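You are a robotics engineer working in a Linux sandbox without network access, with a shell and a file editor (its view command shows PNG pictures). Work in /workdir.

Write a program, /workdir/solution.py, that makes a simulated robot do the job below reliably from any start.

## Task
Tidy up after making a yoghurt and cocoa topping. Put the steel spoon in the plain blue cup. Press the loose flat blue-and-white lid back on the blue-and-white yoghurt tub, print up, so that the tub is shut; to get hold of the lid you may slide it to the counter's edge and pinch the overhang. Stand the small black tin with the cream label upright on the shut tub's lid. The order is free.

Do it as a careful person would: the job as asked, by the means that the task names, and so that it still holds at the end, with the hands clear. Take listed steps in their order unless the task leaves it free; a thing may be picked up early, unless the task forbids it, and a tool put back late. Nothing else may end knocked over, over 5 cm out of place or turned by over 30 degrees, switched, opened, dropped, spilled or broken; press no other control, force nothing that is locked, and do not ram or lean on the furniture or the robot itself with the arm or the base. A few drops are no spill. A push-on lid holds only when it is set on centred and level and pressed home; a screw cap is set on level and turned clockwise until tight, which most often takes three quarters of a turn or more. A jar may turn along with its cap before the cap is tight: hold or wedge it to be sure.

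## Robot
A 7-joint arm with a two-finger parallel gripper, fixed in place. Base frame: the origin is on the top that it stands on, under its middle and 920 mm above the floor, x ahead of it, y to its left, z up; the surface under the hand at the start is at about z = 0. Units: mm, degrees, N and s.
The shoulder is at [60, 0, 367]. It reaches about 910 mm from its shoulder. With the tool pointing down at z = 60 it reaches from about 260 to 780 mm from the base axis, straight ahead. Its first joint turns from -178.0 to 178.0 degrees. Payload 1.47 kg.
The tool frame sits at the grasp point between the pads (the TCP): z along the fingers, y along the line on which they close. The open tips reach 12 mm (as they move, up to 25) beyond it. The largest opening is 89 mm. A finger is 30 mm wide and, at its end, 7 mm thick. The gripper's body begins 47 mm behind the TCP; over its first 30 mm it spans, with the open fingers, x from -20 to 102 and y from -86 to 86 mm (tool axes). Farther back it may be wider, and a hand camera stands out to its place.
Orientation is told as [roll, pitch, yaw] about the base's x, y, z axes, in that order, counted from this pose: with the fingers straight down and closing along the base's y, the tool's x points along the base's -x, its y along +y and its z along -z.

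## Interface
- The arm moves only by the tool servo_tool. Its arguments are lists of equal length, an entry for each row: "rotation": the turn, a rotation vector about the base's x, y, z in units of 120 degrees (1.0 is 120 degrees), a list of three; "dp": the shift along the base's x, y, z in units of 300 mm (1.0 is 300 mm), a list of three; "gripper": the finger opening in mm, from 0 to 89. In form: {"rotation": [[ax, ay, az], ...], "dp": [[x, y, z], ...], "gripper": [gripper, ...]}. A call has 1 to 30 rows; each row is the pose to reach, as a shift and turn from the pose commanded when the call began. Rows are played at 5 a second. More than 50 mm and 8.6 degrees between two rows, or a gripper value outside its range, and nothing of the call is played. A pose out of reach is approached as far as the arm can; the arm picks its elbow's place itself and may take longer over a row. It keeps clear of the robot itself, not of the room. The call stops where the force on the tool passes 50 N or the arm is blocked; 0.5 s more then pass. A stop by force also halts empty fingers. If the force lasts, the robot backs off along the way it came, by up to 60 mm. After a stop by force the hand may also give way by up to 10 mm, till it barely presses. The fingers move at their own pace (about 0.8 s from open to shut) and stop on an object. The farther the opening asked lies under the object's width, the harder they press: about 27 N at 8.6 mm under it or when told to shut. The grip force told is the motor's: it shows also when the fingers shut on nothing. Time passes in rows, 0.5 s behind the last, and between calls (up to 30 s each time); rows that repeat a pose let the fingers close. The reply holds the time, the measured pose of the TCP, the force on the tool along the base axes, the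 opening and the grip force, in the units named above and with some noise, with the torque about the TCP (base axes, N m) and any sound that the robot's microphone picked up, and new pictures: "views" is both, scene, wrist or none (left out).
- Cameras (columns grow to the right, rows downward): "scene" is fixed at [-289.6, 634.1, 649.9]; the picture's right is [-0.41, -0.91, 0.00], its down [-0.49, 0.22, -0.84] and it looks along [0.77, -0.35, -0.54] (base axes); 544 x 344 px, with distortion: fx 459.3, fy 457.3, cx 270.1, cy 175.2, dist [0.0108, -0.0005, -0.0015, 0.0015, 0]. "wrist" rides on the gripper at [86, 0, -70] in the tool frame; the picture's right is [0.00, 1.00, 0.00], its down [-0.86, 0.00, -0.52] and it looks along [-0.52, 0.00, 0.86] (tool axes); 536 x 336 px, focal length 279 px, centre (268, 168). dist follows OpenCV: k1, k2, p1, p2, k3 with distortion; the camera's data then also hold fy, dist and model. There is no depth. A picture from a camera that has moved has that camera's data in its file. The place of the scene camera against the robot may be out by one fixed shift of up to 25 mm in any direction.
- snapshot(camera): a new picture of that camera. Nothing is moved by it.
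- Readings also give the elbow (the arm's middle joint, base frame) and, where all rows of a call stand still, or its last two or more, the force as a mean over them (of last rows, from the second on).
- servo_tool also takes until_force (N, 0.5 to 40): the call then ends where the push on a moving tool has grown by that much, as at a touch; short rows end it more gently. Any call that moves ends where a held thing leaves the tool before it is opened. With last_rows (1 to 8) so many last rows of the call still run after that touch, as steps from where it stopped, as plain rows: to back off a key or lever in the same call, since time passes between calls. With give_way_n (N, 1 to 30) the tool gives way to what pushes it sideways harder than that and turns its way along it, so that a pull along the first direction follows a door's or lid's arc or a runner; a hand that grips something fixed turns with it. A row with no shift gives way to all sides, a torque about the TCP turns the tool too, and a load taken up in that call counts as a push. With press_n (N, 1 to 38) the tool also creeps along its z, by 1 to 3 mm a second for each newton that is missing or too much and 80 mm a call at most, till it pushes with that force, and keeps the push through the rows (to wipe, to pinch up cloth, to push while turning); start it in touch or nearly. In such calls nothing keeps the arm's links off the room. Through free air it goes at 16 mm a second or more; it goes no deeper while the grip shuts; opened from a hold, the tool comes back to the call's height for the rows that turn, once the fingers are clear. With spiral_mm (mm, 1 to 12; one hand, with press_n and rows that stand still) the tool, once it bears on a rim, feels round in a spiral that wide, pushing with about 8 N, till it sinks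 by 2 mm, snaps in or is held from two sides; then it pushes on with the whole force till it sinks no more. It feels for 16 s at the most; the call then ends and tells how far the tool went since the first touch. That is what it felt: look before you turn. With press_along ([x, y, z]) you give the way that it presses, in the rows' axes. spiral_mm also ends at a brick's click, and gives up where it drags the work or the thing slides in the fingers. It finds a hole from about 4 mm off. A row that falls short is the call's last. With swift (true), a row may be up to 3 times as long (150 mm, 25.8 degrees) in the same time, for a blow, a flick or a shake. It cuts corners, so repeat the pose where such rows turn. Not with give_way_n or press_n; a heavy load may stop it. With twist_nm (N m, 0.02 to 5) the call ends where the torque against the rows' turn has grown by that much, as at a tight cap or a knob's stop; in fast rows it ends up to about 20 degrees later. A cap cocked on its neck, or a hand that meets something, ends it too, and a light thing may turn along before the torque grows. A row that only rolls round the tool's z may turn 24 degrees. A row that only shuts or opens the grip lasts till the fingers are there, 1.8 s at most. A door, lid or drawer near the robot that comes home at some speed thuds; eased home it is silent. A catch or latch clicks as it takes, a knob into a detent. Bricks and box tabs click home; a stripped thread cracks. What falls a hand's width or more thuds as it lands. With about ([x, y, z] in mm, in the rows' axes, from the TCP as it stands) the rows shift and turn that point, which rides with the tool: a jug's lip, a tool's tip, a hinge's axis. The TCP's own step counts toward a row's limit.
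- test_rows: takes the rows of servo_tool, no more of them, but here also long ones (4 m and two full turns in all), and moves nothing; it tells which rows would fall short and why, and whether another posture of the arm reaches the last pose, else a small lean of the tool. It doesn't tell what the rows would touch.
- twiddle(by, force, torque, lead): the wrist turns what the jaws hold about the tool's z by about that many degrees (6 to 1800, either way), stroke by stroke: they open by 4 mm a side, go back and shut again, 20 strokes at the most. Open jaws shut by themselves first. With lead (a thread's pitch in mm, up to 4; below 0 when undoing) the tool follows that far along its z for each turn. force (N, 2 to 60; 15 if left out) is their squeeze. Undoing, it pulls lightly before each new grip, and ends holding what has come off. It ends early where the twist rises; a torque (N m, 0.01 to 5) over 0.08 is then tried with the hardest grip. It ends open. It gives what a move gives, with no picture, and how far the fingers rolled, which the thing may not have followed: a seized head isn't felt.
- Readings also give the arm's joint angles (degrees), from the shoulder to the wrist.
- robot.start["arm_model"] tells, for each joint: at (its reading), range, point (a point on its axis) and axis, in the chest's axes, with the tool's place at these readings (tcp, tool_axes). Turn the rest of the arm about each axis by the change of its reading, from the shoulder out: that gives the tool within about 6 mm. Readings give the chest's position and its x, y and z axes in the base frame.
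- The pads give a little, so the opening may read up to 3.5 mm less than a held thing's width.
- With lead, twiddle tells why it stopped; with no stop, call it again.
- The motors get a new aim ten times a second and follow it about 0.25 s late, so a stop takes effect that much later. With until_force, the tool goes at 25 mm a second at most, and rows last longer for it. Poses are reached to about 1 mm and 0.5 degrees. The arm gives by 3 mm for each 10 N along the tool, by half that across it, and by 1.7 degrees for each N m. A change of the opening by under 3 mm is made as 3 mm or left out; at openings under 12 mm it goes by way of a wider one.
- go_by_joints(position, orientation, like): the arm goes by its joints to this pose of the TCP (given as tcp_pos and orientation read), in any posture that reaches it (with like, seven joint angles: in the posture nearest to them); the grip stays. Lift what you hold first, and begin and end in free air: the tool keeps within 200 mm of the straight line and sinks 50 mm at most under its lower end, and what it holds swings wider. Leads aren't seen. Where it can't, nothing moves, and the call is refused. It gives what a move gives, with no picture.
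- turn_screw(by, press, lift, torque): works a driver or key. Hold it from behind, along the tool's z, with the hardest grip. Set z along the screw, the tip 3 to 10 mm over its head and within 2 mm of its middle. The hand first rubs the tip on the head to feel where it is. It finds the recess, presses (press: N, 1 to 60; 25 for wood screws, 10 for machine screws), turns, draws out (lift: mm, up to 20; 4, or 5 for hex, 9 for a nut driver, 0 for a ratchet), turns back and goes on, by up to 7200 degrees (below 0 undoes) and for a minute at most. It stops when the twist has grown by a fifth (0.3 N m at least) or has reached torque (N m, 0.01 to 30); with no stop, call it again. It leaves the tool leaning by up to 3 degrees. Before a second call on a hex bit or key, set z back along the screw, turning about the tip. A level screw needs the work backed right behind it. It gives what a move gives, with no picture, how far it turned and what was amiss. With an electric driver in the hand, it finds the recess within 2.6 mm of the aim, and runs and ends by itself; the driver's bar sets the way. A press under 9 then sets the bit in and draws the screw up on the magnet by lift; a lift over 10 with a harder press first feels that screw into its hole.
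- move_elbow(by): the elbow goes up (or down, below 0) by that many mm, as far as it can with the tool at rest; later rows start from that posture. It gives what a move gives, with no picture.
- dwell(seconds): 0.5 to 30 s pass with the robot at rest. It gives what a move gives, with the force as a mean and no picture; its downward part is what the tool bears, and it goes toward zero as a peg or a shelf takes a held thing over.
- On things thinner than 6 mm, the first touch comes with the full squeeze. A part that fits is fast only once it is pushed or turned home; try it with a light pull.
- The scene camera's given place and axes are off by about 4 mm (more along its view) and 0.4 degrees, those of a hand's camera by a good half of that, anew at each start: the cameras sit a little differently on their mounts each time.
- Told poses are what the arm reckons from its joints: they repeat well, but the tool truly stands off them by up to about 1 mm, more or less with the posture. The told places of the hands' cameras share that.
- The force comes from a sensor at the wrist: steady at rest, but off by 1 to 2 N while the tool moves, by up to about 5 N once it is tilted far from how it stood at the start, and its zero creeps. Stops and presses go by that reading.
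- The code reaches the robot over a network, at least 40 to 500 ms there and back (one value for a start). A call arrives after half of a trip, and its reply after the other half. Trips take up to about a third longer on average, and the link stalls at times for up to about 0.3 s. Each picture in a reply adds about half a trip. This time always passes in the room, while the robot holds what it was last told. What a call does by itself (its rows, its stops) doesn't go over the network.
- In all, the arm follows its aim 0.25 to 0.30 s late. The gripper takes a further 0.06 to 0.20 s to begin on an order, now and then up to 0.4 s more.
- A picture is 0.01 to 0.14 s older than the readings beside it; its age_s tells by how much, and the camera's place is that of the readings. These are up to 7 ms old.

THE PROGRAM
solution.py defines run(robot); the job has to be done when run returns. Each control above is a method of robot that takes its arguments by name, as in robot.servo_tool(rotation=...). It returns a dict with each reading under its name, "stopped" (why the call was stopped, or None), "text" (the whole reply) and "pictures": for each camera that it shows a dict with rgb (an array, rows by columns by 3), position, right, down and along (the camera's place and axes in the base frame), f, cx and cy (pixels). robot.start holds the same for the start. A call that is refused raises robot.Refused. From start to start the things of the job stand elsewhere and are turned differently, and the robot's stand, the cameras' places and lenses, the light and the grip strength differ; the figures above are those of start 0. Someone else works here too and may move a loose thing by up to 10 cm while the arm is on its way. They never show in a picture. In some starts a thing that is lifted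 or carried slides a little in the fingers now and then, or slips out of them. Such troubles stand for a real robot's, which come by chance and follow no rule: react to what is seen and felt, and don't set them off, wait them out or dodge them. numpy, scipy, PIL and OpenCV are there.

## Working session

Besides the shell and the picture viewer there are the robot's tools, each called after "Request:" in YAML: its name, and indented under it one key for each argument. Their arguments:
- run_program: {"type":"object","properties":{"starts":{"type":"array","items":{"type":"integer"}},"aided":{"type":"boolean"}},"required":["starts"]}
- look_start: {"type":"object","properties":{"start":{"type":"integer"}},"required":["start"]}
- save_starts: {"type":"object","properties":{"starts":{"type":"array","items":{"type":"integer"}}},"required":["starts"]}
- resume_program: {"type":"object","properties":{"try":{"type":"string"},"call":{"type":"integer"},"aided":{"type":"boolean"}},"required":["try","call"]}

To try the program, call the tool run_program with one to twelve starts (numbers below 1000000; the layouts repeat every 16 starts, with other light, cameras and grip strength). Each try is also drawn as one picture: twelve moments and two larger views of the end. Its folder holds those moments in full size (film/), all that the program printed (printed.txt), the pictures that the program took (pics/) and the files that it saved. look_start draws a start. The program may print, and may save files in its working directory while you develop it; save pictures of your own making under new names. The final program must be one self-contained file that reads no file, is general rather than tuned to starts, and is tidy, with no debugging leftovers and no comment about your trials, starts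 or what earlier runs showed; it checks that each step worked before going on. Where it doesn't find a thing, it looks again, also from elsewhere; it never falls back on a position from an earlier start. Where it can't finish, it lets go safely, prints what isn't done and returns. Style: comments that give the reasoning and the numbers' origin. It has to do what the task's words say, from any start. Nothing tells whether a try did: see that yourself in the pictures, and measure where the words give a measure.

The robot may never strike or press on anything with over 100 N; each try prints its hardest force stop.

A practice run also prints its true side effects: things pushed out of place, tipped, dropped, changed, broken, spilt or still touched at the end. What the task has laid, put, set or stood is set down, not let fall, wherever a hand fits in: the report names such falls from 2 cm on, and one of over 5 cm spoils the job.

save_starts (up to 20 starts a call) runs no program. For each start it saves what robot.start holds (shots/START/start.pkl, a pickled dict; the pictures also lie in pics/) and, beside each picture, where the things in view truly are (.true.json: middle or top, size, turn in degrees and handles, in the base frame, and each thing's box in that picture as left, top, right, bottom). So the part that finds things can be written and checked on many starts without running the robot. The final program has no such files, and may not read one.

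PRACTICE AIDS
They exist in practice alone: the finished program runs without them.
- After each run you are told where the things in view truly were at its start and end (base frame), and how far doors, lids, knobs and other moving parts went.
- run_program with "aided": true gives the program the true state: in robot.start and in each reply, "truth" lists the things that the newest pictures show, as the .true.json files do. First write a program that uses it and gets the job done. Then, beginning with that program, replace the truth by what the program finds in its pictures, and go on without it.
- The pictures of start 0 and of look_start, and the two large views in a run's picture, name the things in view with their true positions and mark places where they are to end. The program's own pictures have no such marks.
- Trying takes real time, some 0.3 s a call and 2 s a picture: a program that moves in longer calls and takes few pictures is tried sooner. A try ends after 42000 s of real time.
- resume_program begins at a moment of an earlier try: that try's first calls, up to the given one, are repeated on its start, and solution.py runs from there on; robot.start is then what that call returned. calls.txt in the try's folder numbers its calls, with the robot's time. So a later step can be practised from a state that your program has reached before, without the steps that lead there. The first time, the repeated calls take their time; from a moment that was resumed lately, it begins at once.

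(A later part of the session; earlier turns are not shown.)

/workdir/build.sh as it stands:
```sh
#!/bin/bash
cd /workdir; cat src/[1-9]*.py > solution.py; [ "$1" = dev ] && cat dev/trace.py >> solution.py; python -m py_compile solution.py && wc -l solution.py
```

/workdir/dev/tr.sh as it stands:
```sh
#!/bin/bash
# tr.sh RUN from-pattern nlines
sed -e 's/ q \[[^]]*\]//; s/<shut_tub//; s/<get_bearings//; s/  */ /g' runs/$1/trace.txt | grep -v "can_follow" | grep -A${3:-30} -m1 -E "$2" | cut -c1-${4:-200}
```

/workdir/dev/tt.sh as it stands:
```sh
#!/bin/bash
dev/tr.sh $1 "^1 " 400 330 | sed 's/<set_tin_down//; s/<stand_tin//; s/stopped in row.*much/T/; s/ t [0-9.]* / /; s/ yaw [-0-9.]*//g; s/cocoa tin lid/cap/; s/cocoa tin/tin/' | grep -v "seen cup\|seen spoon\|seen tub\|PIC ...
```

```bash
cd /workdir; for r in 065_start57 066_start62; do dev/tt.sh $r | grep -E "grasp \[|===|release|feel |RECOV|find" | cut -c1-150; done
```

```text
 grasp [ 8. 57. 65.9]
16 feel [732.1, 277.7, 170.2] F [-0.3, 0.2, 3.0] w 68.9 T [tin [739 271 155] tilt 0] [cap [739 270 213] tilt 0]
 grasp [ 8. 57. 65.9]
18 grip<release [732.1, 277.7, 170.2] F [-0.4, 0.2, 2.5] w 74.9 [tin [739 271 155] tilt 0] [cap [739 271 213] tilt 0]
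19 feel<release [732.0, 276.2, 170.3] F [0.0, 0.0, 2.2] w 74.9 
20 grip<release [731.9, 276.4, 170.2] F [-0.1, 0.0, 2.3] w 88.8 
=== trial 66,1
 grasp [ 8. 57. 66.]
49 feel [732.1, 279.6, 172.4] F [0.0, -0.2, 3.0] w 70.1 T [tin [737 274 156] tilt 0] [cap [738 273 213] tilt 0]
 grasp [ 8. 57. 66.]
51 grip<release [731.2, 279.7, 172.4] F [0.1, -0.2, 2.4] w 76.1 [tin [737 274 155] tilt 0] [cap [737 274 213] tilt 0]
52 feel<release [732.3, 279.3, 170.1] F [-0.1, -0.2, 2.3] w 76.1 
53 grip<release [732.3, 279.4, 170.1] F [-0.1, -0.2, 2.3] w 88.8 
=== trial 66,1
 grasp [ 0.8 68.2 87.5]
82 feel [737.3, 275.3, 183.6] F [1.0, 0.5, 2.2] w 67.7 T [tin [740 274 156] tilt 1] [cap [741 275 214] tilt 1]
 grasp [ 0.8 68.2 87.5]
84 grip<release [737.3, 275.2, 183.5] F [0.5, 0.3, 2.2] w 73.7 [tin [739 273 155] tilt 0] [cap [739 273 213] tilt 0]
85 feel<release [736.7, 274.2, 170.2] F [0.5, 0.1, 2.5] w 73.7 
86 grip<release [736.7, 274.3, 170.4] F [0.3, 0.4, 2.2] w 88.3 
=== trial 60,1
 grasp [ 8. 57. 60.]
115 feel [732.9, 278.6, 170.0] F [-0.1, 0.2, 2.4] w 66.5 T [tin [740 271 155] tilt 0] [cap [739 272 213] tilt 0]
 grasp [ 8. 57. 60.]
117 grip<release [732.9, 278.6, 170.0] F [0.0, 0.1, 2.6] w 72.0 [cap [740 271 213] tilt 0]
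118 feel<release [732.0, 277.4, 169.7] F [-0.5, -0.4, 2.4] w 72.0 
119 grip<release [731.6, 277.8, 169.7] F [-0.3, -0.2, 2.1] w 88.8 
 grasp [ 8. 57. 66.1]
16 feel [830.2, 264.0, 179.4] F [1.1, 0.0, 0.0] w 66.4 T [tin [837 261 159] tilt 6] [cap [832 263 216] tilt 6]
 grasp [ 6.5 62.2 59. ]
23 feel [831.8, 263.6, 177.9] F [1.1, 0.1, 0.5] w 66.4 T [tin [837 261 156] tilt 1] [cap [838 261 214] tilt 1]
 grasp [ 6.5 62.2 59. ]
25 grip<release [831.0, 263.6, 177.6] F [0.9, 0.1, 0.0] w 72.0 [tin [836 262 155] tilt 0] [cap [836 262 213] tilt 0]
26 feel<release [831.0, 263.7, 170.0] F [0.8, 0.4, 0.3] w 72.0 
27 grip<release [831.2, 263.7, 170.3] F [0.9, 0.4, 0.4] w 88.8 
=== trial 66,1
 grasp [ 8. 57. 66.]
56 feel [830.3, 259.8, 170.2] F [0.7, 0.0, 0.6] w 67.5 T [tin [839 262 155] tilt 0] [cap [839 262 213] tilt 0]
 grasp [ 8. 57. 66.]
58 grip<release [829.5, 259.3, 170.1] F [0.6, 0.0, 0.1] w 73.9 [tin [838 262 155] tilt 0] [cap [838 262 213] tilt 0]
59 feel<release [829.5, 259.3, 170.0] F [0.7, -0.1, 0.2] w 73.9 
60 grip<release [829.5, 259.3, 170.0] F [0.6, 0.0, 0.2] w 88.8 
=== trial 60,1
 grasp [ 8. 57. 60.]
89 feel [829.7, 257.6, 171.5] F [0.3, 0.1, 0.5] w 66.4 T [tin [838 262 156] tilt 0] [cap [838 262 213] tilt 0]
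 grasp [ 8. 57. 60.]
91 grip<release [829.7, 257.6, 171.4] F [0.5, 0.2, 0.2] w 72.0 [tin [838 262 155] tilt 0]
92 feel<release [829.6, 257.7, 170.1] F [0.6, 0.0, 0.3] w 72.0 
93 grip<release [829.1, 257.7, 170.1] F [0.7, 0.2, 0.2] w 88.8 
=== trial 54,1
 grasp [ 8. 57. 54.]
122 feel [833.0, 254.2, 170.5] F [0.8, -0.2, 0.6] w 68.0 T [tin [838 261 155] tilt 0] [cap [838 261 213] tilt 0]
 grasp [ 8. 57. 54.]
124 grip<release [833.0, 254.2, 170.5] F [0.5, -0.2, 0.5] w 74.5 [tin [838 260 155] tilt 0] [cap [838 260 213] tilt 0]
125 feel<release [832.5, 254.0, 170.4] F [0.6, 0.0, 0.2] w 74.5 
126 grip<release [832.5, 254.1, 170.1] F [0.5, -0.1, 0.3] w 88.8 
```

```bash
cd /workdir; ./build.sh dev
```

```text
1706 solution.py
```

Request:
run_program:
  starts: [64,65,66,67,68,69,70,71]
  aided: true

```text
start 64: the program ran to its end; ended at 308 s after 166 calls; force stops 0; side effects: none; picture: runs/067_start64/film.png
truly, at the start (base frame, mm): cupping spoon middle [341.0, 403.0, 7.0], turned 175.0 degrees; bean cup middle [405.0, 171.0, 43.0], turned 25.0 degrees; dairy tub middle [487.0, 679.0, 55.0], turned -76.0 degrees; cocoa tin middle [606.0, 583.0, 43.0], turned 169.0 degrees; lid middle [330.0, 532.0, 5.0], turned -90.0 degrees
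truly, at the end (base frame, mm): cupping spoon middle [418.0, 141.0, 73.0], turned 113.0 degrees; bean cup middle [405.0, 171.0, 43.0], turned 25.0 degrees; dairy tub middle [487.0, 679.0, 55.0], turned -76.0 degrees; cocoa tin middle [488.0, 680.0, 155.0], turned 174.0 degrees; lid middle [487.0, 679.0, 108.0], turned -70.0 degrees; cocoa tin lid middle [488.0, 680.0, 213.0], turned 174.0 degrees; recipe block middle [750.0, 730.0, 95.0], turned -90.0 degrees
truly, parts that move: kettle lid turns from 0 (shut) to 82 (open) degrees: -0 at the start, -0 to -0 on the way, -0 at the end; kettle switch turns from 0 (shut) to 14 (open) degrees: -0 at the start, -0 to -0 on the way, -0 at the end; shop grinder run switch turns from 8 (shut) to -8 (open) degrees: 8 at the start, 8 to 8 on the way, 8 at the end; bottle fridge door turns from 0 (shut) to 100 (open) degrees: 0 at the start, 0 to 0 on the way, 0 at the end
All is done.

start 65: the program ran to its end; ended at 526 s after 216 calls; force stops 0; side effects: none; picture: runs/067_start65/film.png
truly, at the start (base frame, mm): cupping spoon middle [422.0, 371.0, 7.0], turned 27.0 degrees; bean cup middle [612.0, 502.0, 43.0], turned 25.0 degrees; dairy tub middle [470.0, 505.0, 55.0], turned 0.0 degrees; cocoa tin middle [750.0, 419.0, 43.0], turned 58.0 degrees; lid middle [330.0, 533.0, 5.0], turned -90.0 degrees; kettle lid middle [616.0, 97.0, 215.0], turned to -0.0 degrees (shut 0.0, open 82.0)
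truly, at the end (base frame, mm): cupping spoon middle [618.0, 533.0, 73.0], turned -95.0 degrees; bean cup middle [612.0, 502.0, 43.0], turned 25.0 degrees; dairy tub middle [470.0, 505.0, 55.0], turned 0.0 degrees; cocoa tin middle [471.0, 503.0, 155.0], turned 46.0 degrees; lid middle [470.0, 505.0, 108.0], turned -97.0 degrees; cocoa tin lid middle [471.0, 503.0, 213.0], turned 46.0 degrees; kettle lid middle [616.0, 97.0, 215.0], turned to -0.0 degrees (shut 0.0, open 82.0)
truly, parts that move: kettle lid turns from 0 (shut) to 82 (open) degrees: -0 at the start, -0 to -0 on the way, -0 at the end; shop grinder grind dial turns from 0 (shut) to 120 (open) degrees: 60 at the start, 60 to 60 on the way, 60 at the end; kettle switch turns from 0 (shut) to 14 (open) degrees: -0 at the start, -0 to -0 on the way, -0 at the end; shop grinder run switch turns from 8 (shut) to -8 (open) degrees: 8 at the start, 8 to 8 on the way, 8 at the end; bottle fridge door turns from 0 (shut) to 100 (open) degrees: 0 at the start, 0 to 0 on the way, 0 at the end
All is done.

start 66: the program ran to its end; ended at 335 s after 168 calls; force stops 0; side effects: none; picture: runs/067_start66/film.png
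truly, at the start (base frame, mm): cupping spoon middle [446.0, -320.0, 7.0], turned -39.0 degrees; bean cup middle [468.0, -614.0, 43.0], turned -89.0 degrees; dairy tub middle [731.0, -475.0, 55.0], turned -176.0 degrees; cocoa tin middle [617.0, -615.0, 43.0], turned 76.0 degrees; lid middle [637.0, -330.0, 5.0], turned 180.0 degrees
truly, at the end (base frame, mm): cupping spoon middle [456.0, -644.0, 73.0], turned 63.0 degrees; bean cup middle [468.0, -614.0, 43.0], turned -89.0 degrees; dairy tub middle [731.0, -475.0, 55.0], turned -176.0 degrees; cocoa tin middle [733.0, -477.0, 155.0], turned 66.0 degrees; lid middle [731.0, -475.0, 108.0], turned -170.0 degrees; cocoa tin lid middle [733.0, -477.0, 213.0], turned 66.0 degrees; recipe block middle [730.0, -750.0, 95.0], turned 180.0 degrees
truly, parts that move: kettle lid turns from 0 (shut) to 82 (open) degrees: -0 at the start, -0 to -0 on the way, -0 at the end; kettle switch turns from 0 (shut) to 14 (open) degrees: -0 at the start, -0 to -0 on the way, -0 at the end
All is done.

start 67: the program ran to its end; ended at 343 s after 179 calls; force stops 0; side effects: none; picture: runs/067_start67/film.png
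truly, at the start (base frame, mm): cupping spoon middle [511.0, 55.0, 7.0], turned -117.0 degrees; bean cup middle [595.0, -63.0, 43.0], turned -137.0 degrees; dairy tub middle [820.0, 217.0, 55.0], turned 178.0 degrees; cocoa tin middle [890.0, -137.0, 43.0], turned -85.0 degrees; lid middle [629.0, 162.0, 5.0], turned -135.0 degrees
truly, at the end (base frame, mm): cupping spoon middle [613.0, -37.0, 73.0], turned -129.0 degrees; bean cup middle [595.0, -63.0, 43.0], turned -137.0 degrees; cocoa tin middle [823.0, 213.0, 155.0], turned -82.0 degrees; lid middle [820.0, 217.0, 108.0], turned -115.0 degrees; cocoa tin lid middle [823.0, 213.0, 213.0], turned -82.0 degrees; recipe block middle [1047.0, -14.0, 95.0], turned -135.0 degrees
truly, parts that move: kettle lid turns from 0 (shut) to 82 (open) degrees: -0 at the start, -0 to -0 on the way, -0 at the end; kettle switch turns from 0 (shut) to 14 (open) degrees: -0 at the start, -0 to -0 on the way, -0 at the end; bottle fridge door turns from 0 (shut) to 100 (open) degrees: 0 at the start, 0 to 0 on the way, 0 at the end
stow_spoon: the spoon is not where it was
All is done.

start 68: the program ran to its end; ended at 366 s after 164 calls; force stops 0; side effects: none; picture: runs/067_start68/film.png
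truly, at the start (base frame, mm): cupping spoon middle [329.0, 372.0, 7.0], turned -141.0 degrees; bean cup middle [596.0, 342.0, 43.0], turned -89.0 degrees; dairy tub middle [479.0, 636.0, 55.0], turned -52.0 degrees; cocoa tin middle [518.0, 468.0, 43.0], turned 2.0 degrees; lid middle [330.0, 538.0, 5.0], turned -90.0 degrees
truly, at the end (base frame, mm): cupping spoon middle [620.0, 320.0, 73.0], turned 136.0 degrees; bean cup middle [596.0, 342.0, 43.0], turned -89.0 degrees; dairy tub middle [479.0, 636.0, 55.0], turned -52.0 degrees; cocoa tin middle [474.0, 634.0, 155.0], turned 27.0 degrees; lid middle [479.0, 636.0, 108.0], turned -83.0 degrees; cocoa tin lid middle [474.0, 634.0, 213.0], turned 27.0 degrees; recipe block middle [750.0, 730.0, 95.0], turned -90.0 degrees
truly, parts that move: kettle lid turns from 0 (shut) to 82 (open) degrees: -0 at the start, -0 to -0 on the way, -0 at the end; kettle switch turns from 0 (shut) to 14 (open) degrees: -0 at the start, -0 to -0 on the way, -0 at the end; bottle fridge door turns from 0 (shut) to 100 (open) degrees: 0 at the start, 0 to 0 on the way, 0 at the end
All is done.

start 69: the program ran to its end; ended at 319 s after 167 calls; force stops 0; side effects: none; picture: runs/067_start69/film.png
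truly, at the start (base frame, mm): cupping spoon middle [548.0, 468.0, 7.0], turned 175.0 degrees; bean cup middle [403.0, 343.0, 43.0], turned 121.0 degrees; dairy tub middle [438.0, 698.0, 55.0], turned 127.0 degrees; cocoa tin middle [722.0, 450.0, 43.0], turned -55.0 degrees; lid middle [330.0, 541.0, 5.0], turned -90.0 degrees
truly, at the end (base frame, mm): cupping spoon middle [430.0, 322.0, 75.0], turned 142.0 degrees; bean cup middle [403.0, 343.0, 43.0], turned 121.0 degrees; dairy tub middle [438.0, 698.0, 55.0], turned 127.0 degrees; lid middle [438.0, 698.0, 108.0], turned -64.0 degrees; cocoa tin lid middle [437.0, 699.0, 213.0], turned -41.0 degrees; recipe block middle [750.0, 730.0, 95.0], turned -90.0 degrees
truly, parts that move: kettle lid turns from 0 (shut) to 82 (open) degrees: -0 at the start, -0 to -0 on the way, -0 at the end; kettle switch turns from 0 (shut) to 14 (open) degrees: -0 at the start, -0 to -0 on the way, -0 at the end; bottle fridge door turns from 0 (shut) to 100 (open) degrees: 0 at the start, 0 to 0 on the way, 0 at the end
All is done.

start 70: the program ran to its end; ended at 427 s after 197 calls; force stops 0; side effects: none; picture: runs/067_start70/film.png
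truly, at the start (base frame, mm): cupping spoon middle [318.0, 356.0, 7.0], turned 86.0 degrees; bean cup middle [455.0, 466.0, 43.0], turned -175.0 degrees; dairy tub middle [430.0, 741.0, 55.0], turned 41.0 degrees; cocoa tin middle [580.0, 424.0, 43.0], turned 10.0 degrees; lid middle [330.0, 533.0, 5.0], turned -90.0 degrees; kettle lid middle [616.0, 97.0, 215.0], turned to -0.0 degrees (shut 0.0, open 82.0); shop grinder run switch middle [506.0, -201.0, 155.0], turned to 8.0 degrees (shut 8.0, open -8.0); kettle middle [625.0, 70.0, 114.0], turned -70.0 degrees; kettle switch middle [542.0, 15.0, 38.0], turned to -0.0 degrees (shut 0.0, open 14.0); kettle base middle [614.0, 100.0, 12.0], turned -70.0 degrees
truly, at the end (base frame, mm): cupping spoon middle [488.0, 480.0, 76.0], turned -155.0 degrees; bean cup middle [455.0, 466.0, 43.0], turned -175.0 degrees; dairy tub middle [430.0, 741.0, 55.0], turned 41.0 degrees; cocoa tin middle [431.0, 741.0, 155.0], turned 42.0 degrees; lid middle [430.0, 741.0, 108.0], turned -73.0 degrees; cocoa tin lid middle [431.0, 741.0, 213.0], turned 42.0 degrees; recipe block middle [750.0, 780.0, 95.0], turned -90.0 degrees
truly, parts that move: kettle lid turns from 0 (shut) to 82 (open) degrees: -0 at the start, -0 to -0 on the way, -0 at the end; shop grinder run switch turns from 8 (shut) to -8 (open) degrees: 8 at the start, 8 to 8 on the way, 8 at the end; kettle switch turns from 0 (shut) to 14 (open) degrees: -0 at the start, -0 to -0 on the way, -0 at the end; bottle fridge door turns from 0 (shut) to 100 (open) degrees: 0 at the start, 0 to 0 on the way, 0 at the end
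stow_spoon: the spoon is not where it was
stand_tin: the tin is not where it was
All is done.

start 71: the program ran to its end; ended at 344 s after 167 calls; force stops 0; side effects: none; picture: runs/067_start71/film.png
truly, at the start (base frame, mm): cupping spoon middle [370.0, 331.0, 7.0], turned -90.0 degrees; bean cup middle [538.0, 403.0, 43.0], turned 143.0 degrees; dairy tub middle [421.0, 656.0, 55.0], turned -129.0 degrees; cocoa tin middle [786.0, 419.0, 43.0], turned -160.0 degrees; lid middle [330.0, 471.0, 5.0], turned -90.0 degrees
truly, at the end (base frame, mm): cupping spoon middle [544.0, 435.0, 74.0], turned -100.0 degrees; bean cup middle [538.0, 403.0, 43.0], turned 143.0 degrees; lid middle [421.0, 656.0, 108.0], turned -65.0 degrees; cocoa tin lid middle [421.0, 656.0, 213.0], turned -135.0 degrees
truly, parts that move: kettle lid turns from 0 (shut) to 82 (open) degrees: -0 at the start, -0 to -0 on the way, -0 at the end; kettle switch turns from 0 (shut) to 14 (open) degrees: -0 at the start, -0 to -0 on the way, -0 at the end; shop grinder run switch turns from 8 (shut) to -8 (open) degrees: 8 at the start, 8 to 8 on the way, 8 at the end; bottle fridge door turns from 0 (shut) to 100 (open) degrees: 0 at the start, 0 to 0 on the way, 0 at the end
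All is done.
```

```bash
cd /workdir; python dev/sum.py 067; grep -h "grasp \[" runs/067*/trace.txt | tr -s ' ' | tr '\n' ';'; echo; for s in 65 70; do echo; grep -E "survey<find|RECOVER|plans" runs/067_start$s/trace.txt | grep -v jump | cut -c1-70 | awk '/survey/{if(!p)print; p=1; next}{p=0; print}'; done; dev/tr.sh 067_start70 "plans the tin" 14 200
```

```text
067_start64 t 307.5 lid:22.6 lid:22.7 lid:5.1 lid:15.3  hold [-0. -0.4 65.7] 0.5 /[ 0.4, 0.4, 65.7] lid:4.4 1N@142.5 10N@142.1 18N@142.0 25N@140.8* 19N@140.9 12N@141.0 7N@141.2 3N@141.3 f39.7 f35.7 f33.2 f39.7 spoon:38.3 tin:33.2
067_start65 t 524.8 lid:24.1 lid:22.6 lid:14.5 lid:15.1  hold [ 0. -8.9 64.9] 10.5 /[ 0.9, -11.4, 67.1] lid:3.1 1N@143.4 4N@143.5 3N@142.8 11N@142.3 20N@141.9 26N@141.5 37N@140.5 29N@140.2 21N@139.8 13N@139.8 5N@140.0 2N@140.2 lid:3.0 1N@142.5 3N@142.3 3N@142.0 11N@141.6 18N@141.5 26N@140.9 35N@140.3 29N@139.9 19N@139.6 11N@139.6 6N@139.6 1N@140.1 lid:3.0 1N@142.2 3N@142.1 4N@139.9 11N@139.4 18N@138.9 26N@138.0 36N@137.1* 28N@136.5 20N@136.2 13N@136.3 6N@136.4 1N@136.5 f53.9 f66.3 f66.6 f55.1 spoon:55.1 tin:59.9
067_start66 t 335.2 lid:24.0 lid:24.0 lid:7.8 lid:15.9  hold [ 0. -0.4 65.7] 0.5 /[-1. , 0.5, 67.1] lid:5.4 2N@145.6 1N@144.1 3N@142.6 12N@142.2 19N@142.0 26N@141.0* 20N@141.1 12N@141.3 6N@141.5 1N@141.6 f110.5 f47.0 f51.9 f110.4 spoon:98.5 tin:47.0
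067_start67 t 342.5 lid:21.9 lid:22.1 lid:8.4 lid:17.2  hold [ 0. 0.9 65.7] -1.0 /[ 1. , 1.3, 64.4] lid:4.2 0N@142.5 11N@142.0 18N@140.8* 13N@140.9 6N@141.2 3N@141.2 f38.6 f35.9 f35.9 f38.6 spoon:38.9 
    ! the spoon is not where it was @115
    tin:34.9 spoon:58.6
067_start68 t 365.9 lid:22.8 lid:23.1 lid:5.9 lid:16.0  hold [ 0. -1.3 65.7] 1.5 /[-0.9, -0.1, 65.3] lid:3.8 0N@142.2 10N@141.7 18N@140.5* 11N@140.5 5N@140.7 2N@140.8 f38.3 f34.7 f33.2 f37.3 spoon:38.8 tin:33.2
067_start69 t 319.2 lid:22.8 lid:23.1 lid:5.4 lid:16.5  hold [ 0. -1.3 65.7] 1.5 /[-0.5, -1.3, 65.8] lid:4.2 1N@145.7 3N@142.8 11N@142.4 18N@142.3 25N@141.2* 20N@141.2 13N@141.4 6N@141.7 3N@141.7 f68.2 f36.6 f33.6 f44.4 tin:37.1 spoon:45.1
067_start70 t 426.3 lid:22.9 lid:22.8 lid:13.6 lid:17.1  hold [-0. -0.4 65.7] 0.5 /[-0.6, -1. , 65.6] lid:5.5 0N@145.6 1N@142.9 11N@142.1 18N@141.8 25N@141.8 3N@141.3*B 1N@141.4 f53.9 f51.7 f52.8 f53.7 spoon:53.7 
    ! the spoon is not where it was @116
    tin:48.8 
    ! the tin is not where it was @131
    f54.0 f47.7 f48.7 f53.9 spoon:54.1 tin:45.6
067_start71 t 343.7 lid:20.6 lid:20.8 lid:20.0 lid:16.0  hold [ 0. -0.9 65.7] 1.0 /[ 0.6, 0.2, 66.5] lid:3.5 0N@142.1 10N@141.7 18N@141.4 26N@140.3* 21N@140.3 12N@140.5 5N@140.7 2N@140.7 f39.0 f70.0 f70.2 f39.0 spoon:38.8 tin:55.4
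 grasp [ 8. 57. 66.]; grasp [ 8. 57. 66.]; grasp [ 8. 57. 36.]; grasp [ 8. 57. 36.]; grasp [ 8. 57. 36.]; grasp [ 8. 57. 36.]; grasp [ 8. 57. 66.]; grasp [ 8. 57. 66.]; grasp [ 5.9 73.2 86.1]; grasp [ 5.9 73.2 86.1]; grasp [ 8. 57. 66.]; grasp [ 8. 57. 66.]; grasp [ 8. 57. 60.]; grasp [ 8. 57. 60.]; grasp [ 8. 57. 60.]; grasp [ 8. 57. 60.];

    plans the lid [(24.1, [70, 230]), (24.8, [50, 230]), (26.4, [70, 2
    plans the lid [(22.6, [-70, 230]), (23.4, [-50, 230]), (26.4, [-70
    plans push the lid [(14.5, [180.0, 59.0, 28.0]), (14.6, [170.0, 59
    plans pinch the lid [(15.1, [-0.0, 1.0, 50.0]), (15.1, [-0.0, -1.0
    plans press the lid [(3.1, [15.0, 10.0]), (3.1, [35.0, 10.0]), (3.
    plans press the lid [(3.0, [15.0, 10.0]), (3.1, [35.0, 10.0]), (3.
    plans press the lid [(3.0, [15.0, 10.0]), (3.1, [35.0, 10.0]), (3.
    plans the spoon [(55.1, [-6, 260]), (55.1, [0, 260]), (56.6, [-6, 
    plans the tin [(59.9, [-4.0, 36.0, 290.0]), (60.0, [-4.0, 36.0, 29

    plans the lid [(22.9, [70, 230]), (23.5, [50, 230]), (26.5, [70, 2
    plans the lid [(22.8, [-70, 230]), (23.4, [-50, 230]), (26.6, [-70
    plans push the lid [(13.6, [160.0, 62.0, 14.0]), (13.6, [160.0, 62
    plans pinch the lid [(17.1, [-0.0, 1.0, 50.0]), (17.6, [-0.0, -1.0
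    plans press the lid [(5.5, [62.0, 40.0]), (5.7, [62.0, 40.0]), (6.
    plans the spoon [(53.7, [0, 260]), (55.5, [0, 330]), (59.2, [6, 26
    RECOVER <run_path>.Trouble: the spoon is not where it was
    plans the tin [(48.8, [90.0, 36.0, 245.0]), (49.1, [80.0, 36.0, 24
    RECOVER <run_path>.Trouble: the tin is not where it was
    plans the spoon [(54.1, [0, 260]), (54.1, [0, 260]), (56.0, [0, 33
    plans the tin [(45.6, [70.0, 60.0, 245.0]), (45.6, [70.0, 60.0, 29
 plans the tin [(48.8, [90.0, 36.0, 245.0]), (49.1, [80.0, 36.0, 245.0]), (49.1, [80.0, 36.0, 245.0]), (50.3, [90.0, 36.0, 290.0])] [ 29. 30. 1. 97. 47. 43. -92.] cam [-0.4 -0.66 -0.66 0.09 -0.13 0.08
125 jump<stand_tin t 266.2 [580.6, 329.7, 310.1] F [0.3, -1.0, -0.2] w 88.3 
126 grip<stand_tin t 267.5 [580.2, 329.4, 310.3] F [0.1, -1.2, -0.3] w 83.5 
128 move<visit<stand_tin t 270.5 [580.9, 370.0, 140.7] F [-0.3, -0.8, -0.1] w 83.5 
129 glance<stand_tin PIC 33 
 seen tin [581.2 425. 115. ] 0.95 err [1.2 1. ]
130 move<visit<stand_tin t 273.4 [581.2, 388.1, 98.5] F [0.0, -1.2, -0.2] w 83.5 
131 glance<stand_tin PIC 34 
 RECOVER <run_path>.Trouble: the tin is not where it was
132 move<leave<recover t 275.6 [581.4, 386.8, 97.4] F [0.1, -1.2, -0.1] w 83.5 
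133 move<leave<recover t 276.9 [580.2, 369.3, 141.7] F [0.1, -1.0, -0.4] w 83.5 
134 move<leave<recover t 279.8 [580.8, 329.7, 309.6] F [0.1, -1.2, -0.2] w 83.5 
 foresee [] 54.0 [ 0 260] [ 25. 55. -90. 260.]
 foresee [] 47.7 [ 90. 36. 245.] [ 52. 36. -1. 245.]
 foresee ['cup', 'spoon'] 48.7 [ 90. 36. 245.] [ 52. 36. -1. 245.]
```

```bash
cd /workdir && wc -l src/*.py && ls runs | tail -20
```

```text
  255 src/1_core.py
  522 src/2_vision.py
  154 src/3_plan.py
  142 src/4_routes.py
  572 src/5_job.py
 1645 total
055_start62
056_start57
057_start60
058_start62
059_start57
060_start60
061_start57
062_start57
063_start62
064_start60
065_start57
066_start62
067_start64
067_start65
067_start66
067_start67
067_start68
067_start69
067_start70
067_start71
```

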